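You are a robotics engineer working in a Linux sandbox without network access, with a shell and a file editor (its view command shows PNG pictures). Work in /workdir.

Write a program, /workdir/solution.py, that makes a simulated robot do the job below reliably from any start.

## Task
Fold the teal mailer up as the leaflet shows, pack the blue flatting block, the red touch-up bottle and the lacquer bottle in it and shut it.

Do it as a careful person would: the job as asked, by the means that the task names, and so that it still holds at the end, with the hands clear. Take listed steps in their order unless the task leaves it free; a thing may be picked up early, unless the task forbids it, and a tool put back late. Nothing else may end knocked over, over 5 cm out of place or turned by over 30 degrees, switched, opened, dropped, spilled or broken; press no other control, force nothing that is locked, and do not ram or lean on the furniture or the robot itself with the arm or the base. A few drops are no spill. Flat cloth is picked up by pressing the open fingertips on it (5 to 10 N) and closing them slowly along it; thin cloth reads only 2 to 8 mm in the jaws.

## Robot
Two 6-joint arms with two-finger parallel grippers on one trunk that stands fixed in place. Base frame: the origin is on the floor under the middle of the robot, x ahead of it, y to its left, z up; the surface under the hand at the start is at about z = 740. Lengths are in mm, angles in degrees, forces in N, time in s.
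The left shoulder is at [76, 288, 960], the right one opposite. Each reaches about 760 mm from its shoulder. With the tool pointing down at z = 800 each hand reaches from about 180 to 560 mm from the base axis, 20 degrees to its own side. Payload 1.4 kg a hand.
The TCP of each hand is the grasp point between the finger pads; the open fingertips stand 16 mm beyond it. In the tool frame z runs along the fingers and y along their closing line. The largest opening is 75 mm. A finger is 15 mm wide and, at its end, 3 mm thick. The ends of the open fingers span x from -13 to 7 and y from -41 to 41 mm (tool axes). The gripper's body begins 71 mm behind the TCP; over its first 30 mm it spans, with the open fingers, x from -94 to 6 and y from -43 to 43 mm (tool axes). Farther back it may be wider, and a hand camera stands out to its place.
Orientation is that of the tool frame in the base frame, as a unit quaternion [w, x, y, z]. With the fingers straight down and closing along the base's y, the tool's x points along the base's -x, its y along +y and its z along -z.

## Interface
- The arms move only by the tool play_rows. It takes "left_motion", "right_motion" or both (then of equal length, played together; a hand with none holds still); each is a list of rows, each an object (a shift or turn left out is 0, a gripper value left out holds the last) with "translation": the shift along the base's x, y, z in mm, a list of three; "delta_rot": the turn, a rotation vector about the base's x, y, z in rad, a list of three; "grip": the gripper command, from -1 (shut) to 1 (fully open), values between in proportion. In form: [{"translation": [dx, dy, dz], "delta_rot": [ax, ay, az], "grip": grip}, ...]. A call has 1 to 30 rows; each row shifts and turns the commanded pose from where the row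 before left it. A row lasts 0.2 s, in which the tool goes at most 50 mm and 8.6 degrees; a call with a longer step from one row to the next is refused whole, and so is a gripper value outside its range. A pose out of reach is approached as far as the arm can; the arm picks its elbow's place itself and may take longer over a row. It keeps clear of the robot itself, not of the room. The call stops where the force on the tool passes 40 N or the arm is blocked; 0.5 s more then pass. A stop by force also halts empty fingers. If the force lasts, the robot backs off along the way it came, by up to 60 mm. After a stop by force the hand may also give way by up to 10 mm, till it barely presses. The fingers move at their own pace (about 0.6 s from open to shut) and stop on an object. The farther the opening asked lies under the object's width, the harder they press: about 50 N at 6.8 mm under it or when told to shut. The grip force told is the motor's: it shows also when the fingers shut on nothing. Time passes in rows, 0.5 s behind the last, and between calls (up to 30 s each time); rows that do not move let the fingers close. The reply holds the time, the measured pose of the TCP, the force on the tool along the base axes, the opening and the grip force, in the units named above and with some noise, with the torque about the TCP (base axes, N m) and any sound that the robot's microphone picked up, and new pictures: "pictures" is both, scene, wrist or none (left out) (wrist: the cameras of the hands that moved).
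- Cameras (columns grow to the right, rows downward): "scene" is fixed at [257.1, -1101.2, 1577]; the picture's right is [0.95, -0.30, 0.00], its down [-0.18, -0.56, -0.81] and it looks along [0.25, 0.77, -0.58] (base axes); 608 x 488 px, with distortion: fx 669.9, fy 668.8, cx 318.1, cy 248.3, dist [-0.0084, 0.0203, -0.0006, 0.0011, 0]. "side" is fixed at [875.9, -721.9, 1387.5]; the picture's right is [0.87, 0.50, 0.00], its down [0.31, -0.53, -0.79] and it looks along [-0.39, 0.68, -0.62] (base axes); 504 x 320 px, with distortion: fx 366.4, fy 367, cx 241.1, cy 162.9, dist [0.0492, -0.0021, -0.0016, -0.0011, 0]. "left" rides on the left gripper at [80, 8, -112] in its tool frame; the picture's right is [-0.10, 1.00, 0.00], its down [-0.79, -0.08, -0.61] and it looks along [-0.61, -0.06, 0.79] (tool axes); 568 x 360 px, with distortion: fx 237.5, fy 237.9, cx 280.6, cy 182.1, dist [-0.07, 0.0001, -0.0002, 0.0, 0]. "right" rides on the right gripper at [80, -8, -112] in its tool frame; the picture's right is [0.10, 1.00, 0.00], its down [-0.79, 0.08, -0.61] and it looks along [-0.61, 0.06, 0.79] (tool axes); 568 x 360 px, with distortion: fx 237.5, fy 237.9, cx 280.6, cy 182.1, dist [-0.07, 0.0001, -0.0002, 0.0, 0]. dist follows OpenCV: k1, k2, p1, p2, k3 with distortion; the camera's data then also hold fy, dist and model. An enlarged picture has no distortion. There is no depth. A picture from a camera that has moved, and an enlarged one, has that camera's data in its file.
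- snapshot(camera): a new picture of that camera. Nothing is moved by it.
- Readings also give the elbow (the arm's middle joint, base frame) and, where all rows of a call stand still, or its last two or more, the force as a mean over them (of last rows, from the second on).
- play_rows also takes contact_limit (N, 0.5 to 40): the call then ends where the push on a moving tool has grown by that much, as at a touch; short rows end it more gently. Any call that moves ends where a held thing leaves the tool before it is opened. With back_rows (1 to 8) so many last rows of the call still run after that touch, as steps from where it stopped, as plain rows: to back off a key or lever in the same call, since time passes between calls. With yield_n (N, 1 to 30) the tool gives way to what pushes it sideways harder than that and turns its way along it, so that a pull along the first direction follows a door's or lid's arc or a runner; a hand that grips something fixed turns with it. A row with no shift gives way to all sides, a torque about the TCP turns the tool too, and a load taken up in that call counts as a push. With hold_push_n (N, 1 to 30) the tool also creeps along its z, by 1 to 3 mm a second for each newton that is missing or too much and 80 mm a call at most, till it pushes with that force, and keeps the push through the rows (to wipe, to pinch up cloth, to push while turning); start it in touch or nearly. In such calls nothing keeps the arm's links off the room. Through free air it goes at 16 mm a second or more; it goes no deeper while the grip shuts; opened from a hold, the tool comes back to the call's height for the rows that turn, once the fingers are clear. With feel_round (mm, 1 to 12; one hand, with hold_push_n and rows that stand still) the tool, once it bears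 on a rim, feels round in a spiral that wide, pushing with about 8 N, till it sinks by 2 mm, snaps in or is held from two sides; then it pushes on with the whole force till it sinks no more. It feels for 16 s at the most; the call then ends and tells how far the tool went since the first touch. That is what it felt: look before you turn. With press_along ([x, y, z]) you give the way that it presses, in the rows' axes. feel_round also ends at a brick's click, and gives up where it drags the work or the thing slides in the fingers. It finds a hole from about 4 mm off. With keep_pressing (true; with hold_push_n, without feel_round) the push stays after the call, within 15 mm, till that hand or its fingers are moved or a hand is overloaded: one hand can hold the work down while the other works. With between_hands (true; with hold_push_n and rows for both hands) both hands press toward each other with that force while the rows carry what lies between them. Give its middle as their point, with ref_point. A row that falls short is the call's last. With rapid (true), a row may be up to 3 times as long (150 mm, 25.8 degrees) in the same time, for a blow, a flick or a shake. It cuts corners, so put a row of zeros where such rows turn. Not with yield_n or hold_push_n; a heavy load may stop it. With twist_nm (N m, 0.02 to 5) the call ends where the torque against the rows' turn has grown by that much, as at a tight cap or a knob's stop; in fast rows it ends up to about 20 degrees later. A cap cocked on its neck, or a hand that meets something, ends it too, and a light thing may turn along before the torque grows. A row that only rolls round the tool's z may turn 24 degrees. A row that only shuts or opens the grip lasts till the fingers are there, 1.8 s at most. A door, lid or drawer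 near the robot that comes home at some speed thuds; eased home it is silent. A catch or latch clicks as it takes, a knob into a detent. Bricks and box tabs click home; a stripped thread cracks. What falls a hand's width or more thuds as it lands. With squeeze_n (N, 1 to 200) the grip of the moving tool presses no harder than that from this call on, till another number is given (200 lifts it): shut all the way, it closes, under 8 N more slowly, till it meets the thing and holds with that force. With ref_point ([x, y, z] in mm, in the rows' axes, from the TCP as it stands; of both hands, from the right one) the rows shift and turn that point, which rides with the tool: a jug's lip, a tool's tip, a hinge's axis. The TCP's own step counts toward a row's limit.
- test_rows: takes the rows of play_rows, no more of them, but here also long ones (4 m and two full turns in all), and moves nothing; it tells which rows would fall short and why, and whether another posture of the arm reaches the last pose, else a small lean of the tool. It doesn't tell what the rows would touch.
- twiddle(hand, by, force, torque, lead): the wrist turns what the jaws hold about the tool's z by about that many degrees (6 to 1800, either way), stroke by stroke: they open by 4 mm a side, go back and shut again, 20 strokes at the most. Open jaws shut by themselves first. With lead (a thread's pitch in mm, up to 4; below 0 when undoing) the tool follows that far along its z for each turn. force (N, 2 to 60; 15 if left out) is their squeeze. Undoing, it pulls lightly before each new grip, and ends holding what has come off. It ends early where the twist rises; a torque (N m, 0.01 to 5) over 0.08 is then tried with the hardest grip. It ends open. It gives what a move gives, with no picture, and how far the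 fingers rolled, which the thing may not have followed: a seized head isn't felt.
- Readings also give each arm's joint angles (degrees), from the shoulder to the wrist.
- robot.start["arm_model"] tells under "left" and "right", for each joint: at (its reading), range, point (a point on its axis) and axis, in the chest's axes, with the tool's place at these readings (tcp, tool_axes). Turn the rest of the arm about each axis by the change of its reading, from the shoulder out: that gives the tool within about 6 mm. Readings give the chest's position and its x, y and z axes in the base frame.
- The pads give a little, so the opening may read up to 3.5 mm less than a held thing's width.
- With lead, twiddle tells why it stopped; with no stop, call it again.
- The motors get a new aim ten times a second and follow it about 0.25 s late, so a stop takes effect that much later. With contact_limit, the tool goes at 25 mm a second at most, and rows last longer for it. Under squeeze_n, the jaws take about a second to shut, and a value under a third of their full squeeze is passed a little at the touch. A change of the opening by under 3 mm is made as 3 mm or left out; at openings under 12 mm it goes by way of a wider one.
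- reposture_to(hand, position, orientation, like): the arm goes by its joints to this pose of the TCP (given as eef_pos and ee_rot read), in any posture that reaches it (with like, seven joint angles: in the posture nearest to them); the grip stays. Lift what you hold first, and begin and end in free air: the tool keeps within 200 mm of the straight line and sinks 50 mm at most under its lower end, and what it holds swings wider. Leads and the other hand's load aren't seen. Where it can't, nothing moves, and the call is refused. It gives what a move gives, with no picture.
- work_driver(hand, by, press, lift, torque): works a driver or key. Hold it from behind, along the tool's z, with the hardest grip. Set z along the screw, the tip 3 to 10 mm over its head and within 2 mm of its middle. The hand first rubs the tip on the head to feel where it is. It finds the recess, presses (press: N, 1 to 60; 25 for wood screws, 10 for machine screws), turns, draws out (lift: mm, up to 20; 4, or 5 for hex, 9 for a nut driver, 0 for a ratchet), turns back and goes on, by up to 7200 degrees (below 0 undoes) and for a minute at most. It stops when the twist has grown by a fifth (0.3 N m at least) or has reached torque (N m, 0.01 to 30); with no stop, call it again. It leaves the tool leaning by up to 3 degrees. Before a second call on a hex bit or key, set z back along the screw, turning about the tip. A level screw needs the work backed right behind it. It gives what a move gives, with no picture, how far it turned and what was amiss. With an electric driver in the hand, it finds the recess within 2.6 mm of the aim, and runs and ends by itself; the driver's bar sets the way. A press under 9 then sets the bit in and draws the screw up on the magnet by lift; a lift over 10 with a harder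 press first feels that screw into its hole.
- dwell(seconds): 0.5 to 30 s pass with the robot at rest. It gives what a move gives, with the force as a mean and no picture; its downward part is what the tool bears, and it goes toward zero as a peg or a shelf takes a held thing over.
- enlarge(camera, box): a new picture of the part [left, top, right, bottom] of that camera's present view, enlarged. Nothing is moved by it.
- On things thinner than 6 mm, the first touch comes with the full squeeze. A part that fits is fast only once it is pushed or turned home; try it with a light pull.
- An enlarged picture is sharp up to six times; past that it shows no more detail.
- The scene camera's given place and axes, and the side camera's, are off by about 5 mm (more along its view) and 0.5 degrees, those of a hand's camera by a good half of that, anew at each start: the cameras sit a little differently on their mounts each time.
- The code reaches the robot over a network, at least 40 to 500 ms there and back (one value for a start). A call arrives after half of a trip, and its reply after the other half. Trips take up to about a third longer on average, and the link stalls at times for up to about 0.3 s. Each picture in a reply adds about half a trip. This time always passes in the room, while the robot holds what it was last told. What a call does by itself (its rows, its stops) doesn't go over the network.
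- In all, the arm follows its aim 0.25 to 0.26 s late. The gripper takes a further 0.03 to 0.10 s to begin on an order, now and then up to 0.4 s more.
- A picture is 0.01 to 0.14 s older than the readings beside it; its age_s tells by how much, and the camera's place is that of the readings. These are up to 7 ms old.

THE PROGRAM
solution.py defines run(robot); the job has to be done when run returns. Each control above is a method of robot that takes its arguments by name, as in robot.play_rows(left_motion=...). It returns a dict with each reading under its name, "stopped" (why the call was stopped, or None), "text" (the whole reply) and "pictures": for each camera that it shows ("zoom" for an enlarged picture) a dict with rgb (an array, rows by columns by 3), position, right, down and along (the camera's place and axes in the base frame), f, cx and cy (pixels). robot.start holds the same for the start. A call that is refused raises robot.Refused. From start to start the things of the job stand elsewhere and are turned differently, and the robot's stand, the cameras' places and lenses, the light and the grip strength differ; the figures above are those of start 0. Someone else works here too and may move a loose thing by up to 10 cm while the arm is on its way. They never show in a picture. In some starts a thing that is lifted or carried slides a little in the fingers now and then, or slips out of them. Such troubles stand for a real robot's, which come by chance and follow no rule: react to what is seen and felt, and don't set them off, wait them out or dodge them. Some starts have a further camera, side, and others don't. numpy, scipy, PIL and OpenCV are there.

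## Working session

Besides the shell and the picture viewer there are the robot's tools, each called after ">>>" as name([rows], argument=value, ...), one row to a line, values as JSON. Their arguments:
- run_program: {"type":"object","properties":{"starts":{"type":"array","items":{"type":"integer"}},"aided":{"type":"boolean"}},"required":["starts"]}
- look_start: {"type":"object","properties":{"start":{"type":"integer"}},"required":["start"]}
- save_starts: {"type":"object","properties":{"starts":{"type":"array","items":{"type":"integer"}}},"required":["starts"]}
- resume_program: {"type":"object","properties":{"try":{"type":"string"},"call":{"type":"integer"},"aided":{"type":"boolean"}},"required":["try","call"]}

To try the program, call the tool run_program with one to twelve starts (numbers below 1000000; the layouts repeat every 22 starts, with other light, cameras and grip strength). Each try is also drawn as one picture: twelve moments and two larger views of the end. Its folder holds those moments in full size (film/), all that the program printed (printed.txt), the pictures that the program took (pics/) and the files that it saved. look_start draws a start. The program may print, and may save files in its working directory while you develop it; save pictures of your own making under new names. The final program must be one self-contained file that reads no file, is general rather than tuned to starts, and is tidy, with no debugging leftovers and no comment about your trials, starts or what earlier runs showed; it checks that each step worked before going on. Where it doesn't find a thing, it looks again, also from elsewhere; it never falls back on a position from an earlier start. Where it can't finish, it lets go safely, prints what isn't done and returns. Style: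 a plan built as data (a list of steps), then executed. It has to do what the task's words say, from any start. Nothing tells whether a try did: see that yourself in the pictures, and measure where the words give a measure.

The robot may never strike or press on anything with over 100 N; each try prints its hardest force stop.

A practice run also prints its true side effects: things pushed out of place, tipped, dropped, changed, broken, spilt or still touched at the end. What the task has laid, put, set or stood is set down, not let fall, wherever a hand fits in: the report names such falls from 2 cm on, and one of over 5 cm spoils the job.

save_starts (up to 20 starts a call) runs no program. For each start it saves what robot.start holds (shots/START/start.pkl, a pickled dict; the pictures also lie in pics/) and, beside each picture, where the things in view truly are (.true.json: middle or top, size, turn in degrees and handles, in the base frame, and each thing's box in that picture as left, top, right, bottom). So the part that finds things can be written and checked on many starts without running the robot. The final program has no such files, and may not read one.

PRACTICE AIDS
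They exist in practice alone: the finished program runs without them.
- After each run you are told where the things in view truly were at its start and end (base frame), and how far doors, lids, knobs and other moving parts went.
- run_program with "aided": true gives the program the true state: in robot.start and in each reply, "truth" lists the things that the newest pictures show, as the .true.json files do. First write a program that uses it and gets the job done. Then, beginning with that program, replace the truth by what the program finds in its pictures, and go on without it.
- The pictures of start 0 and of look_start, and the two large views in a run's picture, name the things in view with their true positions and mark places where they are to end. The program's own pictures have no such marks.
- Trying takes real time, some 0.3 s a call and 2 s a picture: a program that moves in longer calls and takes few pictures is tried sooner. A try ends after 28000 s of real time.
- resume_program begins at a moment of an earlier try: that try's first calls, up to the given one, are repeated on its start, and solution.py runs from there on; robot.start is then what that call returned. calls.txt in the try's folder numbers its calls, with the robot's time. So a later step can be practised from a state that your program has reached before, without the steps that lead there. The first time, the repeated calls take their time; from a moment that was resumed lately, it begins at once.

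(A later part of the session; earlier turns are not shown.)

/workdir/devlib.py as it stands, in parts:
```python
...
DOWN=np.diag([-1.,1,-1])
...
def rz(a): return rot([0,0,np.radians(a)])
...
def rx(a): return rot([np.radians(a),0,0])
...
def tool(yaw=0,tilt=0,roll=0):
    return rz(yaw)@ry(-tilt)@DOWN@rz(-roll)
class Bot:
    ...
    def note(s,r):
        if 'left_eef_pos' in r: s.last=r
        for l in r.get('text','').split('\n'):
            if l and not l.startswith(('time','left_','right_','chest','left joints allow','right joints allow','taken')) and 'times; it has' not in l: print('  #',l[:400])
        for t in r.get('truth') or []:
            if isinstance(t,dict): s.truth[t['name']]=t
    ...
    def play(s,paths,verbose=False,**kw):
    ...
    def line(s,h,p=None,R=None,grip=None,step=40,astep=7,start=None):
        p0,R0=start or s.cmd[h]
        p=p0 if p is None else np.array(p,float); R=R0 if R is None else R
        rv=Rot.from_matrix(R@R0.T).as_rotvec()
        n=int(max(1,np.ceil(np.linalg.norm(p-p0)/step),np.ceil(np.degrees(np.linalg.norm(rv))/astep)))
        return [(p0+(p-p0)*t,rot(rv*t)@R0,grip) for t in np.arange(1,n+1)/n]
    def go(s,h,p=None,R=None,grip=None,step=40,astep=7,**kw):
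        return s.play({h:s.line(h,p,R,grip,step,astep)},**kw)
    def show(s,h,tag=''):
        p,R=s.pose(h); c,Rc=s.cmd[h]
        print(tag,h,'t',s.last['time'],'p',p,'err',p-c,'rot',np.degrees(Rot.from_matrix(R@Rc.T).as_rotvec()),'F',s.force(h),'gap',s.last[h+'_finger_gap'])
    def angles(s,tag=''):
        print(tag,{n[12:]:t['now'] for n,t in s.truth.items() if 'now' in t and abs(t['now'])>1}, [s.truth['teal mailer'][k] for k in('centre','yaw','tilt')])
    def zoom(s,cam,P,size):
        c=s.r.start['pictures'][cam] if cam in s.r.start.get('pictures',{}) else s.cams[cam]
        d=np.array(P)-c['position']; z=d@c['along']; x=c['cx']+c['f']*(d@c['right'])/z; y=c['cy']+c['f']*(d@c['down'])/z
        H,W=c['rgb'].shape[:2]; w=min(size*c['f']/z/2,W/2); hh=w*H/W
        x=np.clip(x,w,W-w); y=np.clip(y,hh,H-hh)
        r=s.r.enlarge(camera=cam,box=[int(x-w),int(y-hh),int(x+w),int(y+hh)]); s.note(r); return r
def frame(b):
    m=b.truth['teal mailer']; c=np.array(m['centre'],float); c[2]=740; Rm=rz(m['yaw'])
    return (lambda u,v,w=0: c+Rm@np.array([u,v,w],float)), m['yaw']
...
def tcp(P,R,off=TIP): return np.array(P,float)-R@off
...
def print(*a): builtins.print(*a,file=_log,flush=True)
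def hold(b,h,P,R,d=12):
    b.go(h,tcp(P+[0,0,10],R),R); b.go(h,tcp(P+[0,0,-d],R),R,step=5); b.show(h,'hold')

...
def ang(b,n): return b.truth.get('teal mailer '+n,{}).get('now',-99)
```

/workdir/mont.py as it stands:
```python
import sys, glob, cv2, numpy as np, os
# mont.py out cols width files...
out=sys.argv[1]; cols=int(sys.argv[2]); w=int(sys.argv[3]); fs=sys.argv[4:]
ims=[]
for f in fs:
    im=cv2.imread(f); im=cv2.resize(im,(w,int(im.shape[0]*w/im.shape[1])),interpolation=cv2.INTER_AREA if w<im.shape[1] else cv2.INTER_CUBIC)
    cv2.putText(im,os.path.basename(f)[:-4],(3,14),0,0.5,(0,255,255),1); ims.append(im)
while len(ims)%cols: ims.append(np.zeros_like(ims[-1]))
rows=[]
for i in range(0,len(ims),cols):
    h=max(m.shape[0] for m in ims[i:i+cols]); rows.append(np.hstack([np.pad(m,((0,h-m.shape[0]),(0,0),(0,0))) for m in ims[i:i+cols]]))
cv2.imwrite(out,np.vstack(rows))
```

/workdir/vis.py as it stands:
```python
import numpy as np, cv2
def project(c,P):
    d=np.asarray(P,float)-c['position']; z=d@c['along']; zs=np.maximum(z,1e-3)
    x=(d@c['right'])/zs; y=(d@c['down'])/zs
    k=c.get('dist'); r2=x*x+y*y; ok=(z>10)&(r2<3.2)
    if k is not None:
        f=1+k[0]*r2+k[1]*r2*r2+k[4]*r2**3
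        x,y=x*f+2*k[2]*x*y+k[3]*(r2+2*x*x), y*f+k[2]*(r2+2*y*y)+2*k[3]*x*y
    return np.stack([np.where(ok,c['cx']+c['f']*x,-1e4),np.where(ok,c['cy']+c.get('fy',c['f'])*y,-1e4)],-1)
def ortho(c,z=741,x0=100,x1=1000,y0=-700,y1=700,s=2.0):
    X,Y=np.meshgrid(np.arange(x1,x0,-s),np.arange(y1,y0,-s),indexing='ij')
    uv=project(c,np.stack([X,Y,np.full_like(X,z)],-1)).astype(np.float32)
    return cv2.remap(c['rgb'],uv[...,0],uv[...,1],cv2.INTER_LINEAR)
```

View /workdir/tmp/m.png

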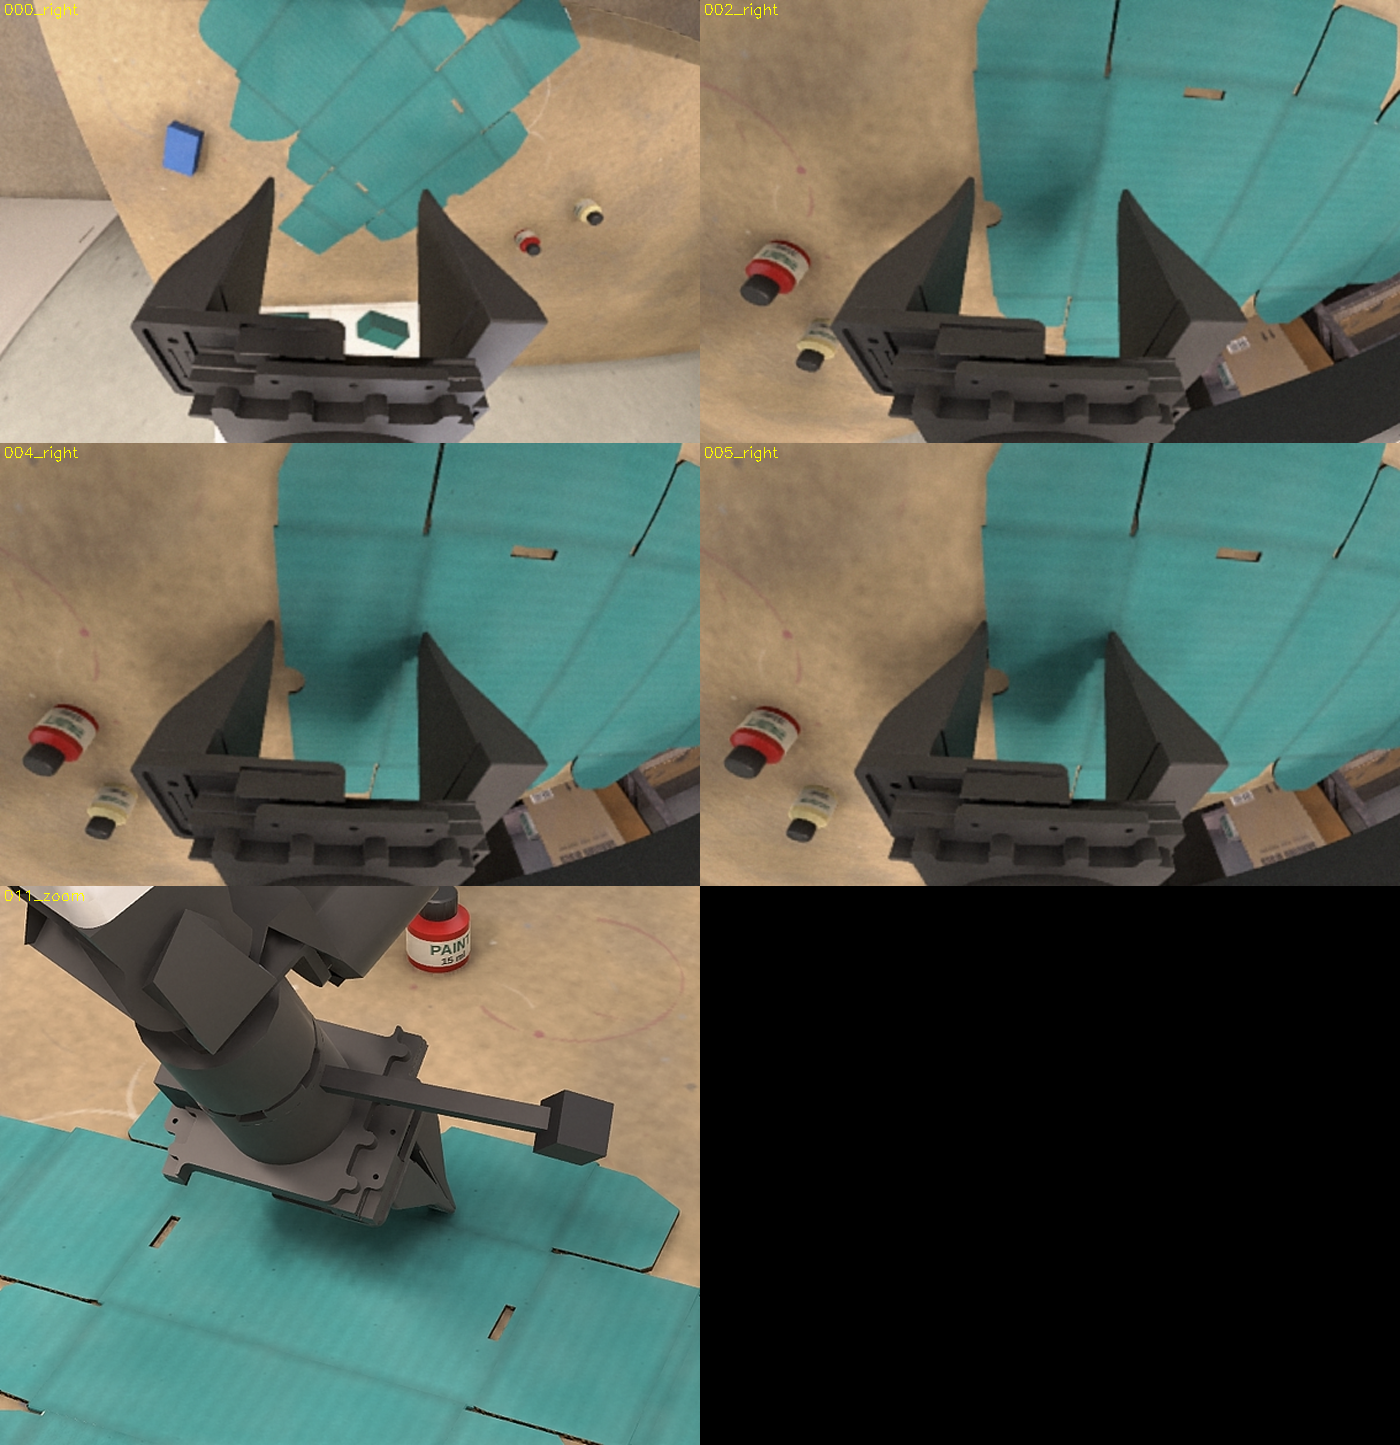

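```bash
cd /workdir
cat > e.py <<'E'
def G(gap): return gap/37.5-1
def run(robot):
    b=Bot(robot); M,yaw=frame(b); U=-35
    def pose(gap,a,v,w,side=1):
        R=rz(yaw)@rx(-a)@DOWN; return (tcp(M(U,v,w),R,np.array([0,side*(gap/2+1.5),16])),R,G(gap))
    b.play({'right':b.line('right',*pose(75,-7,-128,25,-1)),'left':b.line('left',[330,60,900],tool(-45,20),-1)})
    for a0,depth,g1 in ((-7,14,55),(-10,22,50),(-7,10,45)):
        M,yaw=frame(b); print('TRY',a0,depth,g1)
        b.go('right',*pose(75,a0,-128,25,-1))
        b.go('right',*pose(75,a0,-128,-6,-1),step=5); b.show('right')
        b.go('right',*pose(75,a0,-100,-6,-1),step=4,pictures='wrist'); b.show('right'); b.angles()
        M,yaw=frame(b)
        p,R=b.pose('right'); tip=p+R@np.array([0,-39,16]); v0=(tip-M(0,0))@(M(0,1)-M(0,0)); print('outer tip v',v0)
        As=np.r_[np.arange(a0,12,2.),np.arange(12,46,4.)]; gs=np.interp(As,[a0,12,45],[75,g1+8,g1])
        path=[]
        for a,g in zip(As,gs):
            t=np.radians(max(a-2,0)); dep=np.interp(a,[a0,0,45],[6,depth,depth+6])
            path.append(pose(g,a,v0+65-65*np.cos(t)+3,65*np.sin(t)-dep,-1))
        for i in range(0,len(path),5):
            b.play({'right':path[i:i+5]},pictures='wrist' if i==5 else 'none'); b.show('right',As[min(i+4,len(As)-1)]); print('    ',ang(b,'front wall'),b.last['right_grip_force'])
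        b.zoom('scene',M(0,-60,30),300)
        b.go('right',grip=1); b.go('right',b.cmd['right'][0]+[0,0,60],pictures='wrist'); b.angles('free')
        if ang(b,'front wall')>8: break
    if ang(b,'front wall')<8 and 'dry' not in os.getcwd(): return
    M,yaw=frame(b)
    RR=rz(yaw)@rx(15)@DOWN; RL=tool(-60,30)
    b.go('right',tcp(M(-50,-130,110),RR),RR,G(0))
    b.go('left',tcp(M(70,30,40),RL),RL); hold(b,'left',M(70,30,0),RL,20)
    def P(a,r=50): t=np.radians(a); return (tcp(M(-60,-49-r*np.cos(t)-4*np.sin(t),r*np.sin(t)),RR),RR)
    def arc(a0,a1): b.play({'right':[P(a) for a in np.linspace(a0,a1,int(abs(a1-a0)/8)+2)]})
    b.go('right',*P(3,80)); b.go('right',*P(5)); a=5
    for top in (60,80,100,120,140):
        arc(a,top); b.show('right',top); print('   held',ang(b,'front wall'))
        a=max(10,top-70); arc(top,a); b.angles('   free')
    b.note(robot.snapshot(camera='side'))
    for i in range(3):
        b.note(robot.dwell(seconds=3)); b.angles()
E
cat devlib.py e.py > solution.py && python3 dry.py 18 | awk 'NR%3==0' | head -30
```

```text
call 33 right row 1 short 28 [509. -97. 795.] [  31.   83.   12.   88.   95. -108.]
```

>>> run_program(starts=[18], aided=true)

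```text
start 18: the program ran to its end; ended at 50 s after 31 calls; force stops 0; side effects: none; picture: runs/016_start18/film.png
truly, at the start (base frame, mm): teal mailer middle [379.0, -161.0, 741.0], turned 139.0 degrees; blue flatting block middle [389.0, -446.0, 750.0], turned 158.0 degrees; teal mailer inside top [376.0, -164.0, 743.0], turned 139.0 degrees; red touch-up bottle middle [518.0, 69.0, 760.0], turned -77.0 degrees; lacquer bottle middle [452.0, 140.0, 760.0], turned 104.0 degrees; teal mailer back wall middle [326.0, -223.0, 741.0], turned to -0.0 degrees (shut 90.0, open 0.0); teal mailer lid middle [274.0, -283.0, 741.0], turned to -0.0 degrees (shut 90.0, open 0.0); teal mailer left lid wing middle [349.0, -347.0, 741.0], turned to 0.0 degrees (shut 90.0, open 0.0); teal mailer left back ear middle [406.0, -289.0, 741.0], turned to 0.0 degrees (shut 90.0, open 0.0); teal mailer right lid wing middle [200.0, -219.0, 741.0], turned to 0.0 degrees (shut 90.0, open 0.0); teal mailer right back ear middle [248.0, -154.0, 741.0], turned to 0.0 degrees (shut 90.0, open 0.0); teal mailer tuck flap middle [224.0, -341.0, 741.0], turned to -0.0 degrees (shut 90.0, open 0.0); teal mailer left outer wall middle [469.0, -238.0, 741.0], turned to -0.0 degrees (shut 90.0, open 0.0); teal mailer right outer wall middle [289.0, -84.0, 741.0], turned to -0.0 degrees (shut 90.0, open 0.0); teal mailer left wall top middle [496.0, -261.0, 741.0], turned to -0.0 degrees (shut 90.0, open 0.0); teal mailer right wall top middle [262.0, -60.0, 741.0], turned to -0.0 degrees (shut 90.0, open 0.0)
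truly, at the end (base frame, mm): teal mailer middle [435.0, -136.0, 742.0], turned 142.0 degrees; blue flatting block middle [389.0, -446.0, 750.0], turned 158.0 degrees; teal mailer inside top [432.0, -139.0, 743.0], turned 142.0 degrees; red touch-up bottle middle [518.0, 69.0, 760.0], turned -77.0 degrees; lacquer bottle middle [452.0, 140.0, 760.0], turned 104.0 degrees; teal mailer front wall middle [485.0, -72.0, 742.0], turned to 0.1 degrees (shut 90.0, open 0.0); teal mailer left front ear middle [566.0, -136.0, 742.0], turned to 0.1 degrees (shut 90.0, open 0.0); teal mailer left outer wall middle [529.0, -208.0, 742.0], turned to 0.0 degrees (shut 90.0, open 0.0); teal mailer left wall top middle [557.0, -230.0, 742.0], turned to -0.0 degrees (shut 90.0, open 0.0); teal mailer right front ear middle [402.0, -9.0, 742.0], turned to 0.2 degrees (shut 90.0, open 0.0); teal mailer back wall middle [385.0, -200.0, 742.0], turned to -0.1 degrees (shut 90.0, open 0.0); teal mailer left back ear middle [468.0, -263.0, 742.0], turned to 0.0 degrees (shut 90.0, open 0.0); teal mailer right outer wall middle [341.0, -63.0, 742.0], turned to 0.1 degrees (shut 90.0, open 0.0); teal mailer right inner wall middle [285.0, -20.0, 742.0], turned to 0.0 degrees (shut 90.0, open 0.0); teal mailer left inner wall middle [585.0, -252.0, 742.0], turned to -0.0 degrees (shut 90.0, open 0.0); teal mailer right wall top middle [313.0, -41.0, 742.0], turned to -0.0 degrees (shut 90.0, open 0.0)
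truly, parts that move: teal mailer back wall turns from 90 (shut) to 0 (open) degrees: -0 at the start, -0.2 to -0 on the way, -0.1 at the end; teal mailer lid turns from 90 (shut) to 0 (open) degrees: -0 at the start, -0 to -0 on the way, -0 at the end; teal mailer left lid wing turns from 90 (shut) to 0 (open) degrees: 0 at the start, 0 to 0 on the way, 0 at the end; teal mailer left back ear turns from 90 (shut) to 0 (open) degrees: 0 at the start, 0 to 0 on the way, 0 at the end; teal mailer right lid wing turns from 90 (shut) to 0 (open) degrees: 0 at the start, 0 to 0 on the way, 0 at the end; teal mailer right back ear turns from 90 (shut) to 0 (open) degrees: 0 at the start, 0 to 0.2 on the way, 0.2 at the end; teal mailer tuck flap turns from 90 (shut) to 0 (open) degrees: -0 at the start, -0 to -0 on the way, -0 at the end; teal mailer left outer wall turns from 90 (shut) to 0 (open) degrees: -0 at the start, -0 to 0.1 on the way, 0 at the end
```

```bash
cd /workdir && cat runs/016_start18/log.txt; python3 mont.py tmp/m.png 3 520 $(ls runs/016_start18/pics/0[0-9][0-9]_{right,zoom}.png | sort | sed -n '2,9p')
```

```text
TRY -7 14 55
 right t 7.4 p [ 466.6 -114.6  760.8] err [1.3 0.5 6.2] rot [ 0.3 -0.2 -0.4] F [-0.6  0.1  3.4] gap 75.0
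 right t 9.4 p [ 458.7 -125.4  758.9] err [11.8 10.8  4.3] rot [ 1.9 -2.6  0.4] F [1.6 1.7 0.7] gap 75.0
 {} [[379.0, -161.0, 741.0], 139.0, 0]
outer tip v -116.9795832554914
1.0 right t 11.1 p [ 459.6 -123.9  758.8] err [ 3.5  1.8 17.6] rot [-1.1 -0.8  0. ] F [-1.2  0.9 10.9] gap 71.0
     0.0 0.0
11.0 right t 12.7 p [ 457.  -127.3  763.9] err [ 0.8 -1.8 19.8] rot [-1.6 -0.1 -0.6] F [-2.9  0.5 12.4] gap 65.1
     0.1 0.1
28.0 right t 14.3 p [ 465.4 -127.5  771.8] err [12.4  1.8 21.5] rot [ 0.2 -2.7 -0.7] F [-3.2 -0.7  8.4] gap 58.9
     0.2 0.1
44.0 right t 15.7 p [ 464.2 -128.9  775.4] err [16.   5.8 20.5] rot [ 1.2 -4.3  0.3] F [1.  1.2 0.8] gap 55.8
     0.2 0.1
free {} [[402.0, -151.0, 742.0], 140.0, 0]
TRY -10 22 50
 right t 22.1 p [ 489.8 -102.1  763. ] err [1.6 0.6 6.5] rot [ 0.4 -0.3 -0.1] F [-0.2 -0.8  2.5] gap 74.7
 right t 24.3 p [ 483.2 -111.9  761.2] err [13.  12.3  4.7] rot [ 2.1 -3.   0.5] F [1.7 1.5 0.9] gap 75.0
 {} [[402.0, -151.0, 742.0], 140.0, 0]
outer tip v -119.09852262734715
-2.0 right t 26.5 p [ 484.2 -109.8  757.7] err [ 3.5  1.8 19.3] rot [-0.6 -1.1 -0. ] F [-0.7  0.8  7.6] gap 68.8
     0.2 0.6
8.0 right t 28.1 p [ 483.  -111.8  761.7] err [ 1.6 -1.  26.6] rot [-1.8 -0.3 -0.3] F [-3.9  0.6 14.1] gap 61.4
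     1.3 0.6
24.0 right t 30.3 p [ 494.7 -109.8  769.4] err [15.5  3.7 27.4] rot [ 0.6 -3.5 -0.8] F [-5.5 -1.4 12.3] gap 55.2
     0.2 0.2
44.0 right t 31.9 p [ 493.  -115.1  773.3] err [19.7  5.4 24.7] rot [ 1.3 -5.4  0.2] F [0.9 0.2 2.9] gap 51.1
     0.1 0.0
free {} [[422.0, -143.0, 742.0], 141.0, 0]
TRY -7 10 45
 right t 38.2 p [508.3 -94.6 760.7] err [ 1.7 -0.5  6.1] rot [ 0.6 -0.3 -0.3] F [-3.3 -2.1  2.2] gap 75.0
 right t 40.2 p [ 500.4 -105.7  759.6] err [11.4 10.2  5. ] rot [ 2.  -2.5  0.6] F [2.  2.1 1.5] gap 75.0
 {} [[421.0, -143.0, 742.0], 141.0, 0]
outer tip v -116.78801902944353
1.0 right t 41.9 p [ 501.7 -103.8  759.7] err [ 3.7 -0.3 14.4] rot [-0.8 -0.7  0.2] F [-0.2  1.   5.4] gap 66.0
     1.3 0.8
11.0 right t 44.0 p [ 500.8 -106.4  763.2] err [ 1.1 -5.  14.2] rot [-2.1 -0.3 -0.7] F [-1.9 -0.3  7.2] gap 53.3
     0.1 0.1
28.0 right t 45.7 p [ 506.4 -105.5  770.1] err [ 9.9 -0.1 13.4] rot [ 0.  -1.9 -0.7] F [0.2 1.  3.4] gap 50.2
     0.1 0.0
44.0 right t 47.6 p [ 498.5 -110.4  771. ] err [7.1 1.3 8.6] rot [-0.1 -1.8 -0. ] F [-0.3  0.6  0. ] gap 44.0
     0.1 0.1
free {} [[435.0, -136.0, 742.0], 142.0, 0]
```

View /workdir/tmp/m.png

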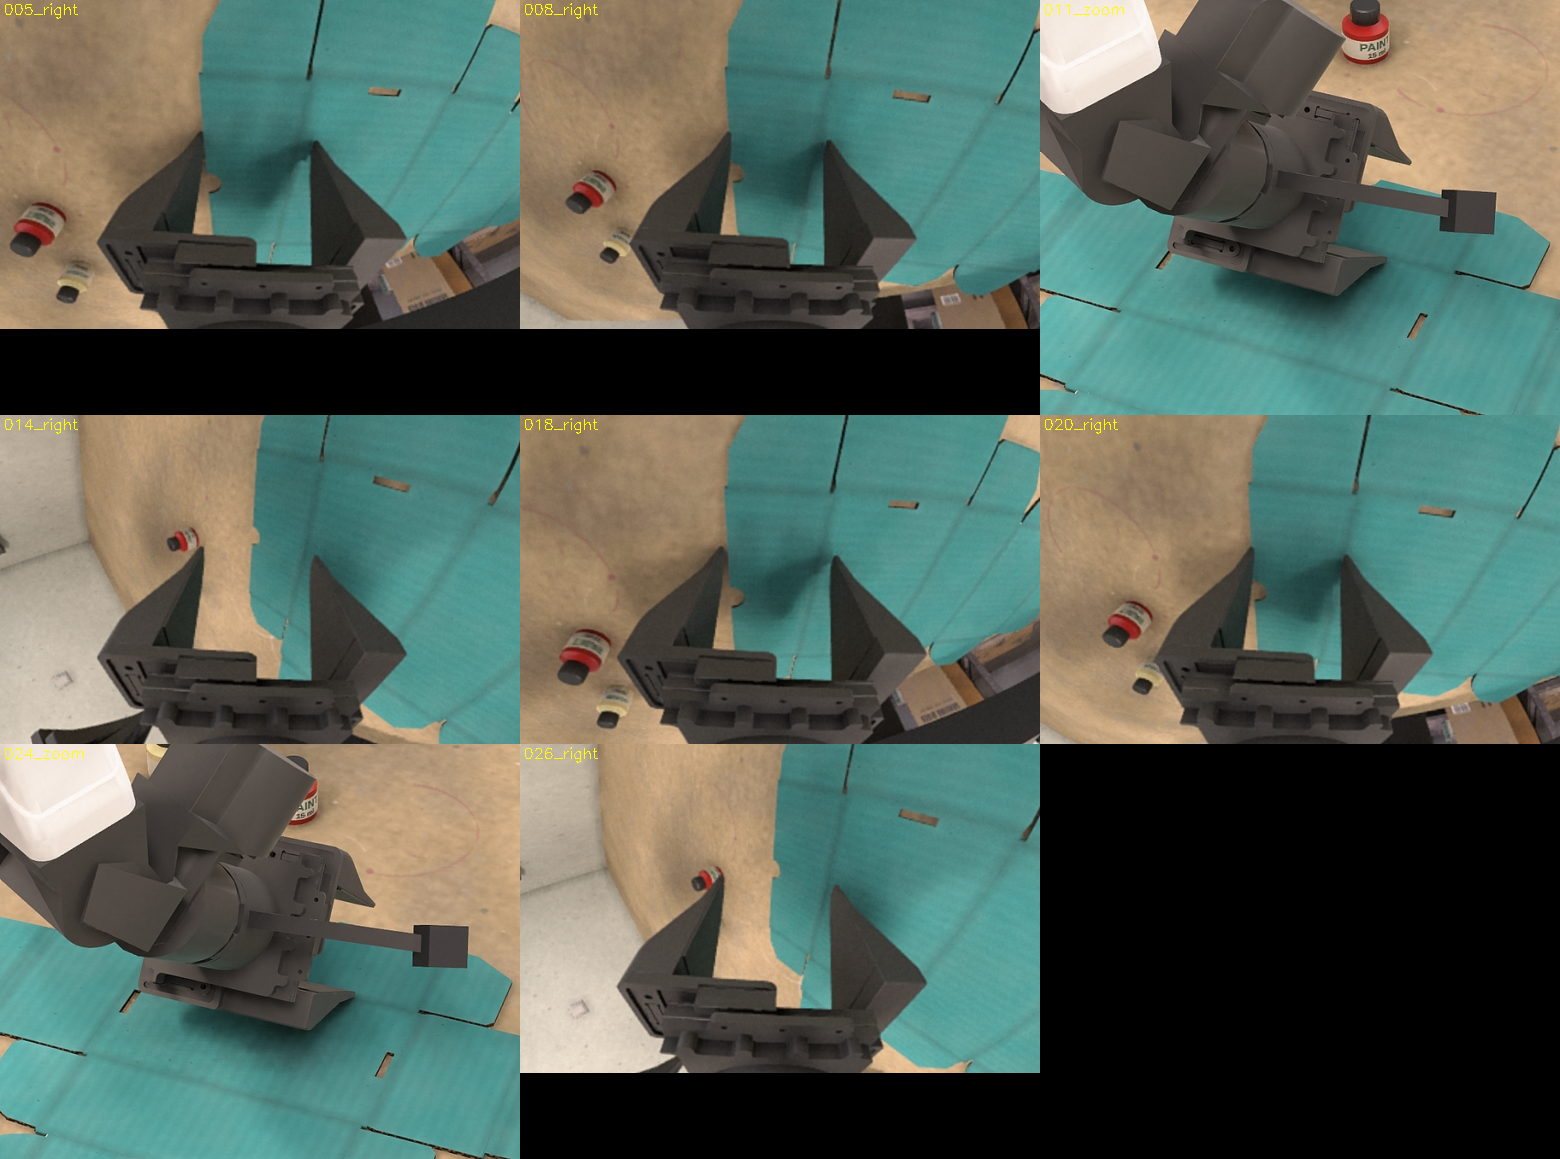

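```bash
cd /workdir && cat > e.py <<'E'
def G(gap): return gap/37.5-1
def tipzoom(b,h,side):
    gap=b.last[h+'_finger_gap']; x=279+side*gap*0.83; y=149+side*gap*0.07
    b.note(b.r.enlarge(camera=h,box=[int(x-47),int(y-30),int(x+47),int(y+30)]))
def run(robot):
    b=Bot(robot); M,yaw=frame(b); U=-35
    def pose(gap,a,v,w,side=1):
        R=rz(yaw)@rx(-a)@DOWN; return (tcp(M(U,v,w),R,np.array([0,side*(gap/2+1.5),16])),R)
    b.play({'right':b.line('right',*pose(75,-2,-44,25),1),'left':b.line('left',[330,60,900],tool(-45,20),-1)})
    for a0,depth,sq in ((-4,22,7),(-6,30,12)):
        M,yaw=frame(b); print('TRY',a0,depth,sq)
        b.go('right',*pose(75,a0,-41,25),1,squeeze_n=200)
        b.go('right',*pose(75,a0,-41,-depth),step=8); b.show('right')
        b.go('right',grip=G(60)); b.show('right'); print(b.last['right_grip_force']); b.angles(); tipzoom(b,'right',-1)
        b.go('right',grip=-1,squeeze_n=sq); b.show('right'); print(b.last['right_grip_force'])
        gap=b.last['right_finger_gap']; v=-41-(75-gap)/2
        for a in (0,3,6,9,13,18,25,35,45):
            b.go('right',*pose(gap,a,v,-depth),astep=3); b.show('right',a); print('    ',ang(b,'front wall'),b.last['right_grip_force'])
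            if a in(3,6,9,18): tipzoom(b,'right',-1)
            if b.last['right_finger_gap']<30: break
        b.go('right',grip=1); b.go('right',b.cmd['right'][0]+[0,0,60],pictures='wrist'); b.angles('free')
        if ang(b,'front wall')>8: break
E
cat devlib.py e.py > solution.py && python3 dry.py 18 | awk 'NR%3==0' | head -30
```

```text
(no output)
```

>>> run_program(starts=[18], aided=true)

```text
start 18: the program ran to its end; ended at 34 s after 19 calls; force stops 1, the hardest at 40 N; side effects: none; picture: runs/017_start18/film.png
truly, at the start (base frame, mm): teal mailer middle [379.0, -161.0, 741.0], turned 139.0 degrees; blue flatting block middle [389.0, -446.0, 750.0], turned 158.0 degrees; teal mailer inside top [376.0, -164.0, 743.0], turned 139.0 degrees; red touch-up bottle middle [518.0, 69.0, 760.0], turned -77.0 degrees; lacquer bottle middle [452.0, 140.0, 760.0], turned 104.0 degrees; teal mailer back wall middle [326.0, -223.0, 741.0], turned to -0.0 degrees (shut 90.0, open 0.0); teal mailer lid middle [274.0, -283.0, 741.0], turned to -0.0 degrees (shut 90.0, open 0.0); teal mailer left lid wing middle [349.0, -347.0, 741.0], turned to 0.0 degrees (shut 90.0, open 0.0); teal mailer left back ear middle [406.0, -289.0, 741.0], turned to 0.0 degrees (shut 90.0, open 0.0); teal mailer right lid wing middle [200.0, -219.0, 741.0], turned to 0.0 degrees (shut 90.0, open 0.0); teal mailer right back ear middle [248.0, -154.0, 741.0], turned to 0.0 degrees (shut 90.0, open 0.0); teal mailer tuck flap middle [224.0, -341.0, 741.0], turned to -0.0 degrees (shut 90.0, open 0.0); teal mailer left outer wall middle [469.0, -238.0, 741.0], turned to -0.0 degrees (shut 90.0, open 0.0); teal mailer right outer wall middle [289.0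, -84.0, 741.0], turned to -0.0 degrees (shut 90.0, open 0.0); teal mailer left wall top middle [496.0, -261.0, 741.0], turned to -0.0 degrees (shut 90.0, open 0.0); teal mailer right wall top middle [262.0, -60.0, 741.0], turned to -0.0 degrees (shut 90.0, open 0.0)
truly, at the end (base frame, mm): teal mailer middle [382.0, -162.0, 742.0], turned 139.0 degrees; blue flatting block middle [389.0, -446.0, 750.0], turned 158.0 degrees; teal mailer inside top [379.0, -165.0, 743.0], turned 139.0 degrees; red touch-up bottle middle [518.0, 69.0, 760.0], turned -77.0 degrees; lacquer bottle middle [452.0, 140.0, 760.0], turned 104.0 degrees; teal mailer front wall middle [435.0, -101.0, 742.0], turned to 0.0 degrees (shut 90.0, open 0.0); teal mailer left front ear middle [513.0, -170.0, 742.0], turned to 0.3 degrees (shut 90.0, open 0.0); teal mailer left outer wall middle [471.0, -240.0, 742.0], turned to 0.0 degrees (shut 90.0, open 0.0); teal mailer right front ear middle [356.0, -34.0, 742.0], turned to 0.1 degrees (shut 90.0, open 0.0); teal mailer left wall top middle [498.0, -264.0, 742.0], turned to -0.0 degrees (shut 90.0, open 0.0); teal mailer back wall middle [328.0, -224.0, 742.0], turned to -0.0 degrees (shut 90.0, open 0.0); teal mailer left back ear middle [407.0, -291.0, 742.0], turned to 0.0 degrees (shut 90.0, open 0.0); teal mailer right outer wall middle [293.0, -84.0, 742.0], turned to 0.0 degrees (shut 90.0, open 0.0); teal mailer left inner wall middle [524.0, -287.0, 742.0], turned to -0.0 degrees (shut 90.0, open 0.0); teal mailer right wall top middle [266.0, -61.0, 742.0], turned to -0.0 degrees (shut 90.0, open 0.0); teal mailer right inner wall middle [239.0, -38.0, 742.0], turned to -0.0 degrees (shut 90.0, open 0.0)
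truly, parts that move: teal mailer back wall turns from 90 (shut) to 0 (open) degrees: -0 at the start, -0.1 to -0 on the way, -0 at the end; teal mailer lid turns from 90 (shut) to 0 (open) degrees: -0 at the start, -0 to -0 on the way, -0 at the end; teal mailer left lid wing turns from 90 (shut) to 0 (open) degrees: 0 at the start, 0 to 0 on the way, 0 at the end; teal mailer left back ear turns from 90 (shut) to 0 (open) degrees: 0 at the start, 0 to 0 on the way, 0 at the end; teal mailer right lid wing turns from 90 (shut) to 0 (open) degrees: 0 at the start, 0 to 0 on the way, 0 at the end; teal mailer right back ear turns from 90 (shut) to 0 (open) degrees: 0 at the start, 0 to 0 on the way, 0 at the end; teal mailer tuck flap turns from 90 (shut) to 0 (open) degrees: -0 at the start, -0 to -0 on the way, -0 at the end; teal mailer left outer wall turns from 90 (shut) to 0 (open) degrees: -0 at the start, -0 to 0.2 on the way, 0 at the end
```

```bash
cd /workdir && cat runs/017_start18/log.txt; python3 mont.py tmp/m.png 3 480 $(ls runs/017_start18/pics/*_zoom.png | sort | head -9)
```

```text
TRY -4 22 7
 right t 7.2 p [ 459.6 -121.8  757.4] err [ 1.   1.  26.2] rot [ 0.1 -0.2 -0.3] F [-5.1 -2.2 11.6] gap 74.7
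 right t 8.2 p [ 464.3 -119.   756.7] err [ 5.7  3.8 25.5] rot [ 0.5 -1.1 -0.2] F [-1.5  0.1 10.9] gap 60.1
3.7
 {} [[379.0, -161.0, 742.0], 139.0, 0]
 right t 14.0 p [ 464.7 -118.6  756.7] err [ 6.1  4.2 25.5] rot [ 0.3 -1.3 -0.1] F [-1.5  0.5  8.9] gap 57.0
4.4
0 right t 15.6 p [ 461.3 -122.   758.1] err [ 3.4  1.6 24.1] rot [-1.1 -1.2 -0.2] F [-4.5  0.1 10.9] gap 44.3
     0.0 3.0
3 right t 16.8 p [ 458.5 -125.8  758.6] err [ 1.2 -1.6 23.1] rot [-1.8 -0.7 -0.3] F [-3.8 -1.7 10.8] gap 27.6
     0.0 0.7
  # right hand out of reach, approached as far as the arm can: row 1 (row 1: the arm can't take that pose from this posture; short by 0.0 mm and 3.0 degrees)
free {} [[379.0, -162.0, 741.0], 139.0, 0]
TRY -6 30 12
  # stops so far: 1, the hardest at 40 N
  # stopped in row 2 (right hand): the force on the tool passed its limit at 40 N (the readings are from after the stop); the commanded pose is now the measured one
  # stops so far: 1, the hardest at 40 N
 right t 23.0 p [ 463.7 -120.3  757.7] err [ 4.8  3.2 35.9] rot [ 0.3 -1.3 -0.2] F [-7.1 -1.8 14.5] gap 74.4
  # stops so far: 1, the hardest at 40 N
 right t 24.0 p [ 468.5 -116.   756.9] err [ 9.6  7.5 35.1] rot [ 0.9 -2.2 -0.1] F [-3.3 -0.7 14.2] gap 60.1
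0.0
 {} [[379.0, -162.0, 741.0], 139.0, 0]
  # stops so far: 1, the hardest at 40 N
 right t 29.7 p [ 471.3 -113.8  756.3] err [12.4  9.7 34.5] rot [ 1.  -2.9  0.3] F [-1.5  0.7 13.1] gap 46.8
12.0
  # stops so far: 1, the hardest at 40 N
0 right t 31.8 p [ 466.2 -119.4  757.8] err [ 8.3  5.2 31.8] rot [-0.5 -2.6  0.1] F [-3.3 -0.1 14.3] gap 27.0
     0.0 0.7
  # stops so far: 1, the hardest at 40 N
  # stops so far: 1, the hardest at 40 N
free {} [[382.0, -162.0, 742.0], 139.0, 0]
```

View /workdir/tmp/m.png

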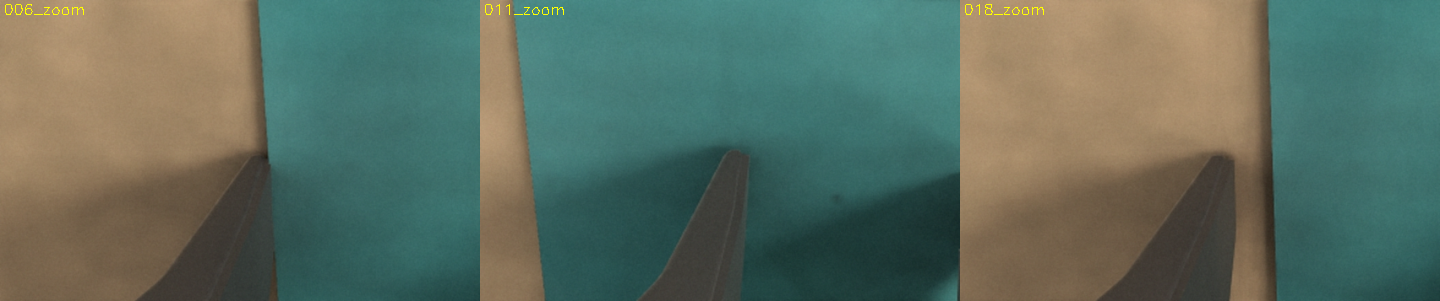

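```bash
cd /workdir
sed -n '/^import os/,$p' runs/014_start14/solution.py; cat runs/014_start14/calls.txt | cut -c1-150 | head -20; python3 - <<'E'
import pickle,cv2,numpy as np
from vis import *
ims=[]
for n in (14,18,0,19):
    s=pickle.load(open(f'shots/{n}/start.pkl','rb')); ims.append(cv2.resize(s['pictures']['scene']['rgb'],(608,488)))
cv2.imwrite('tmp/m.png',np.vstack([np.hstack(ims[:2]),np.hstack(ims[2:])])[...,::-1])
E
```

```text
import os
START=int(os.getcwd().split('start')[-1].split('_')[0])
def ang(b,n): return b.truth['teal mailer '+n]['now']
def run(robot):
    b=Bot(robot); M,yaw=frame(b)
    RL=tool(-30,15,0)
    b.play({'left':b.line('left',tcp(M(0,0,40),RL),RL,1),'right':b.line('right',[300,-250,880],tool(0,45,90),0)})
    b.go('left',tcp(M(0,0,10),RL)); b.go('left',tcp(M(0,0,-5),RL),step=4); b.show('left')
    for i in range(4):
        M,yaw=frame(b); d=np.array([337-45+114,20,740])-M(0,0)
        b.go('left',b.cmd['left'][0]+d,rz(-90-yaw)@b.cmd['left'][1],step=10); b.show('left'); b.angles()
    b.go('left',b.pose('left')[0]+[0,0,5],b.pose('left')[1])
    b.go('left',b.cmd['left'][0]+[0,0,40])
    M,yaw=frame(b)
    if M(0,-114)[0]>310: return
    RL=tool(-60,20,0)
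    b.go('left',tcp(M(-70,0,40),RL),RL,0.6)
    hold(b,'left',M(-70,0,0),RL,12)
    M,yaw=frame(b)
    RR=tool(0,45,90); sg=-np.sign(RR[2,1]); off=np.array([0,sg*(18.7),16])
    def to(v,w,**k): return b.go('right',tcp(M(65,v,w),RR,off),RR,**k)
    def arc(a0,a1,r=50):
        path=[(tcp(M(65,-49-r*np.cos(t)-3*np.sin(t),r*np.sin(t)),RR,off),RR) for t in np.radians(np.linspace(a0,a1,int(abs(a1-a0)/8)+2))]
        b.play({'right':path})
    to(-140,60); to(-135,-12); to(-100,-12,step=10)
    b.note(robot.snapshot(camera='scene'))
    a=-12
    for top in (20,40,60,80,100,120,140):
        arc(a,top); b.show('right',top); print('   held',ang(b,'front wall'))
        if ang(b,'front wall')<2: return
        a=max(-10,top-70); arc(top,a); b.angles('   free')
    b.note(robot.snapshot(camera='side'))
    for i in range(3):
        b.note(robot.dwell(seconds=3)); b.angles()
1 3.7 s play_rows
2 4.6 s play_rows
3 6.0 s play_rows
4 8.3 s play_rows
5 10.0 s play_rows
6 11.1 s play_rows
7 12.2 s play_rows
8 13.1 s play_rows
9 14.0 s play_rows
10 15.5 s play_rows
11 16.4 s play_rows
12 18.1 s play_rows
13 20.0 s play_rows
14 21.0 s play_rows
15 22.7 s play_rows
16 22.9 s snapshot
17 24.8 s play_rows
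```

View /workdir/tmp/m.png

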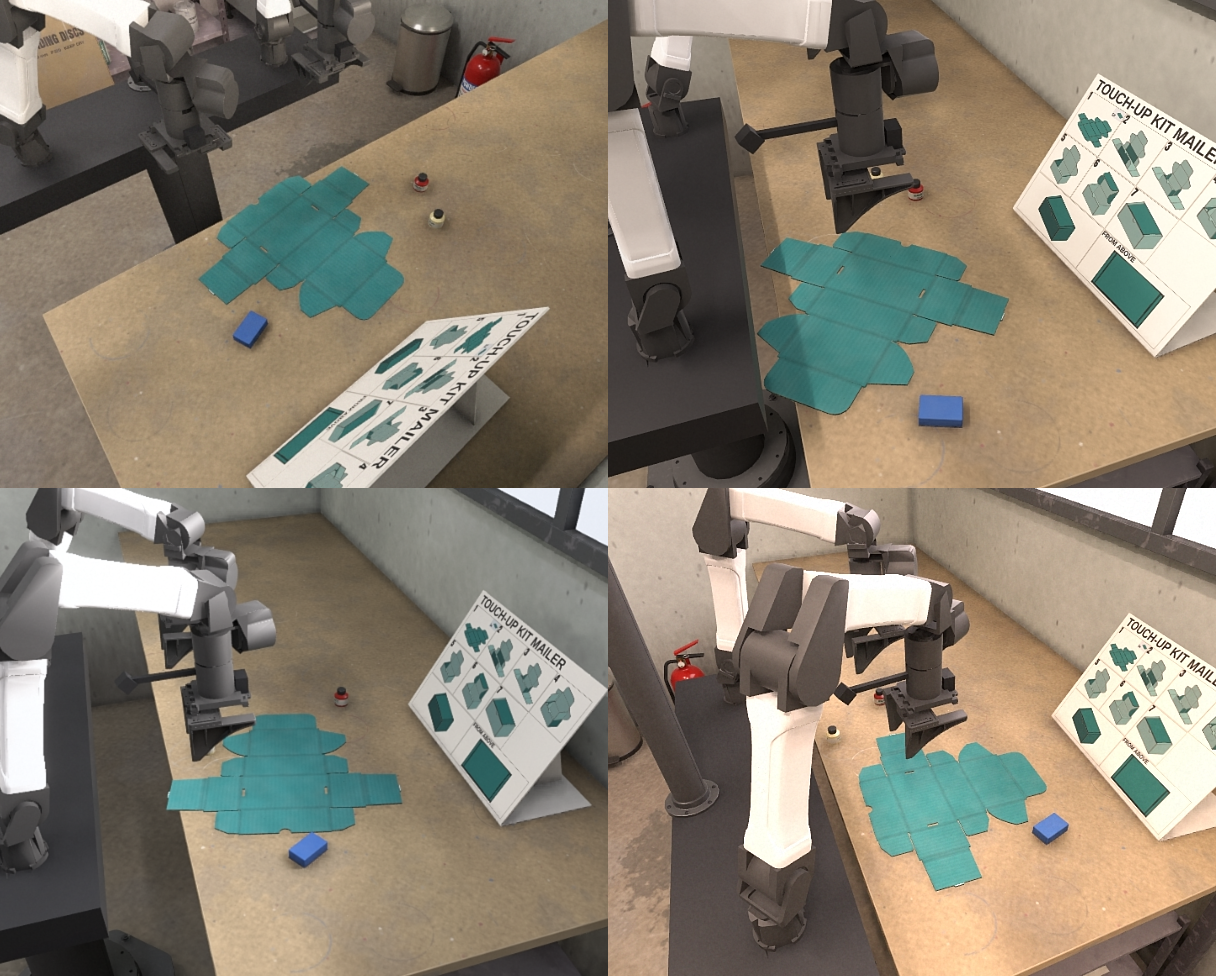

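```bash
cd /workdir
cat > e.py <<'E'
def G(gap): return gap/37.5-1
def run(robot):
    b=Bot(robot); M,yaw=frame(b)
    RL=tool(-30,15,0)
    b.play({'left':b.line('left',tcp(M(0,0,40),RL),RL,1),'right':b.line('right',[300,-250,880],tool(30,20,0),-1)})
    b.go('left',tcp(M(0,0,10),RL)); b.go('left',tcp(M(0,0,-5),RL),step=4); b.show('left')
    for i in range(3):
        M,yaw=frame(b); d=np.array([337-30+114,40,740])-M(0,0)
        if 'dry' in os.getcwd() and i: break
        b.go('left',b.cmd['left'][0]+d,step=10); b.show('left'); b.angles()
    b.go('left',b.pose('left')[0]+[0,0,5],b.pose('left')[1])
    b.go('left',b.cmd['left'][0]+[0,0,50],pictures='both')
    M,yaw=frame(b); U=-45
    def pose(gap,th,v,w,U=U):   # outer fingertip at (v,w)
        R=rz(yaw)@rx(th)@DOWN; return (tcp(M(U,v,w),R,np.array([0,-gap/2,16])),R,G(gap))
    th=30
    b.go('left',*pose(75,th,-125,40)); b.go('left',*pose(75,th,-125,-22),step=10); b.go('left',*pose(75,th,-103,-22),step=6,pictures='wrist'); b.show('left'); b.angles()
    for g,ph in((60,10),(45,20),(30,32),(15,45),(0,60)):
        t=np.radians(ph); e=np.array([-49-65*np.cos(t),65*np.sin(t)])+22*np.array([np.sin(np.radians(th)),-np.cos(np.radians(th))])
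        b.go('left',*pose(g,th,e[0],e[1]-2),step=6); b.show('left',ph); b.angles()
    b.zoom('scene',M(0,-60,30),350)
    def held(ph,r=43):
        t=np.radians(ph); R=rz(yaw)@rx(90-ph)@DOWN; return (tcp(M(U,-49-r*np.cos(t),r*np.sin(t)-3),R),R)
    a=60
    for top in (60,90,115):
        b.play({'left':[held(x) for x in np.linspace(a,top,2+int((top-a)/6))]}); b.show('left',top); b.angles('held')
        b.go('left',grip=G(60)); b.angles('free'); a=top
        if top<115: b.go('left',grip=-1)
    for i in range(2): b.note(robot.dwell(seconds=4)); b.angles()
    b.go('left',b.cmd['left'][0]+[0,0,70],pictures='both'); b.angles()
E
cat devlib.py e.py > solution.py && python3 dry.py 14 | awk 'NR%3==0' | head -30
```

```text
call 23 left row 0 short 49 [426. 110. 825.] [ 26.  71.  32.  88.  75. -55.]
```

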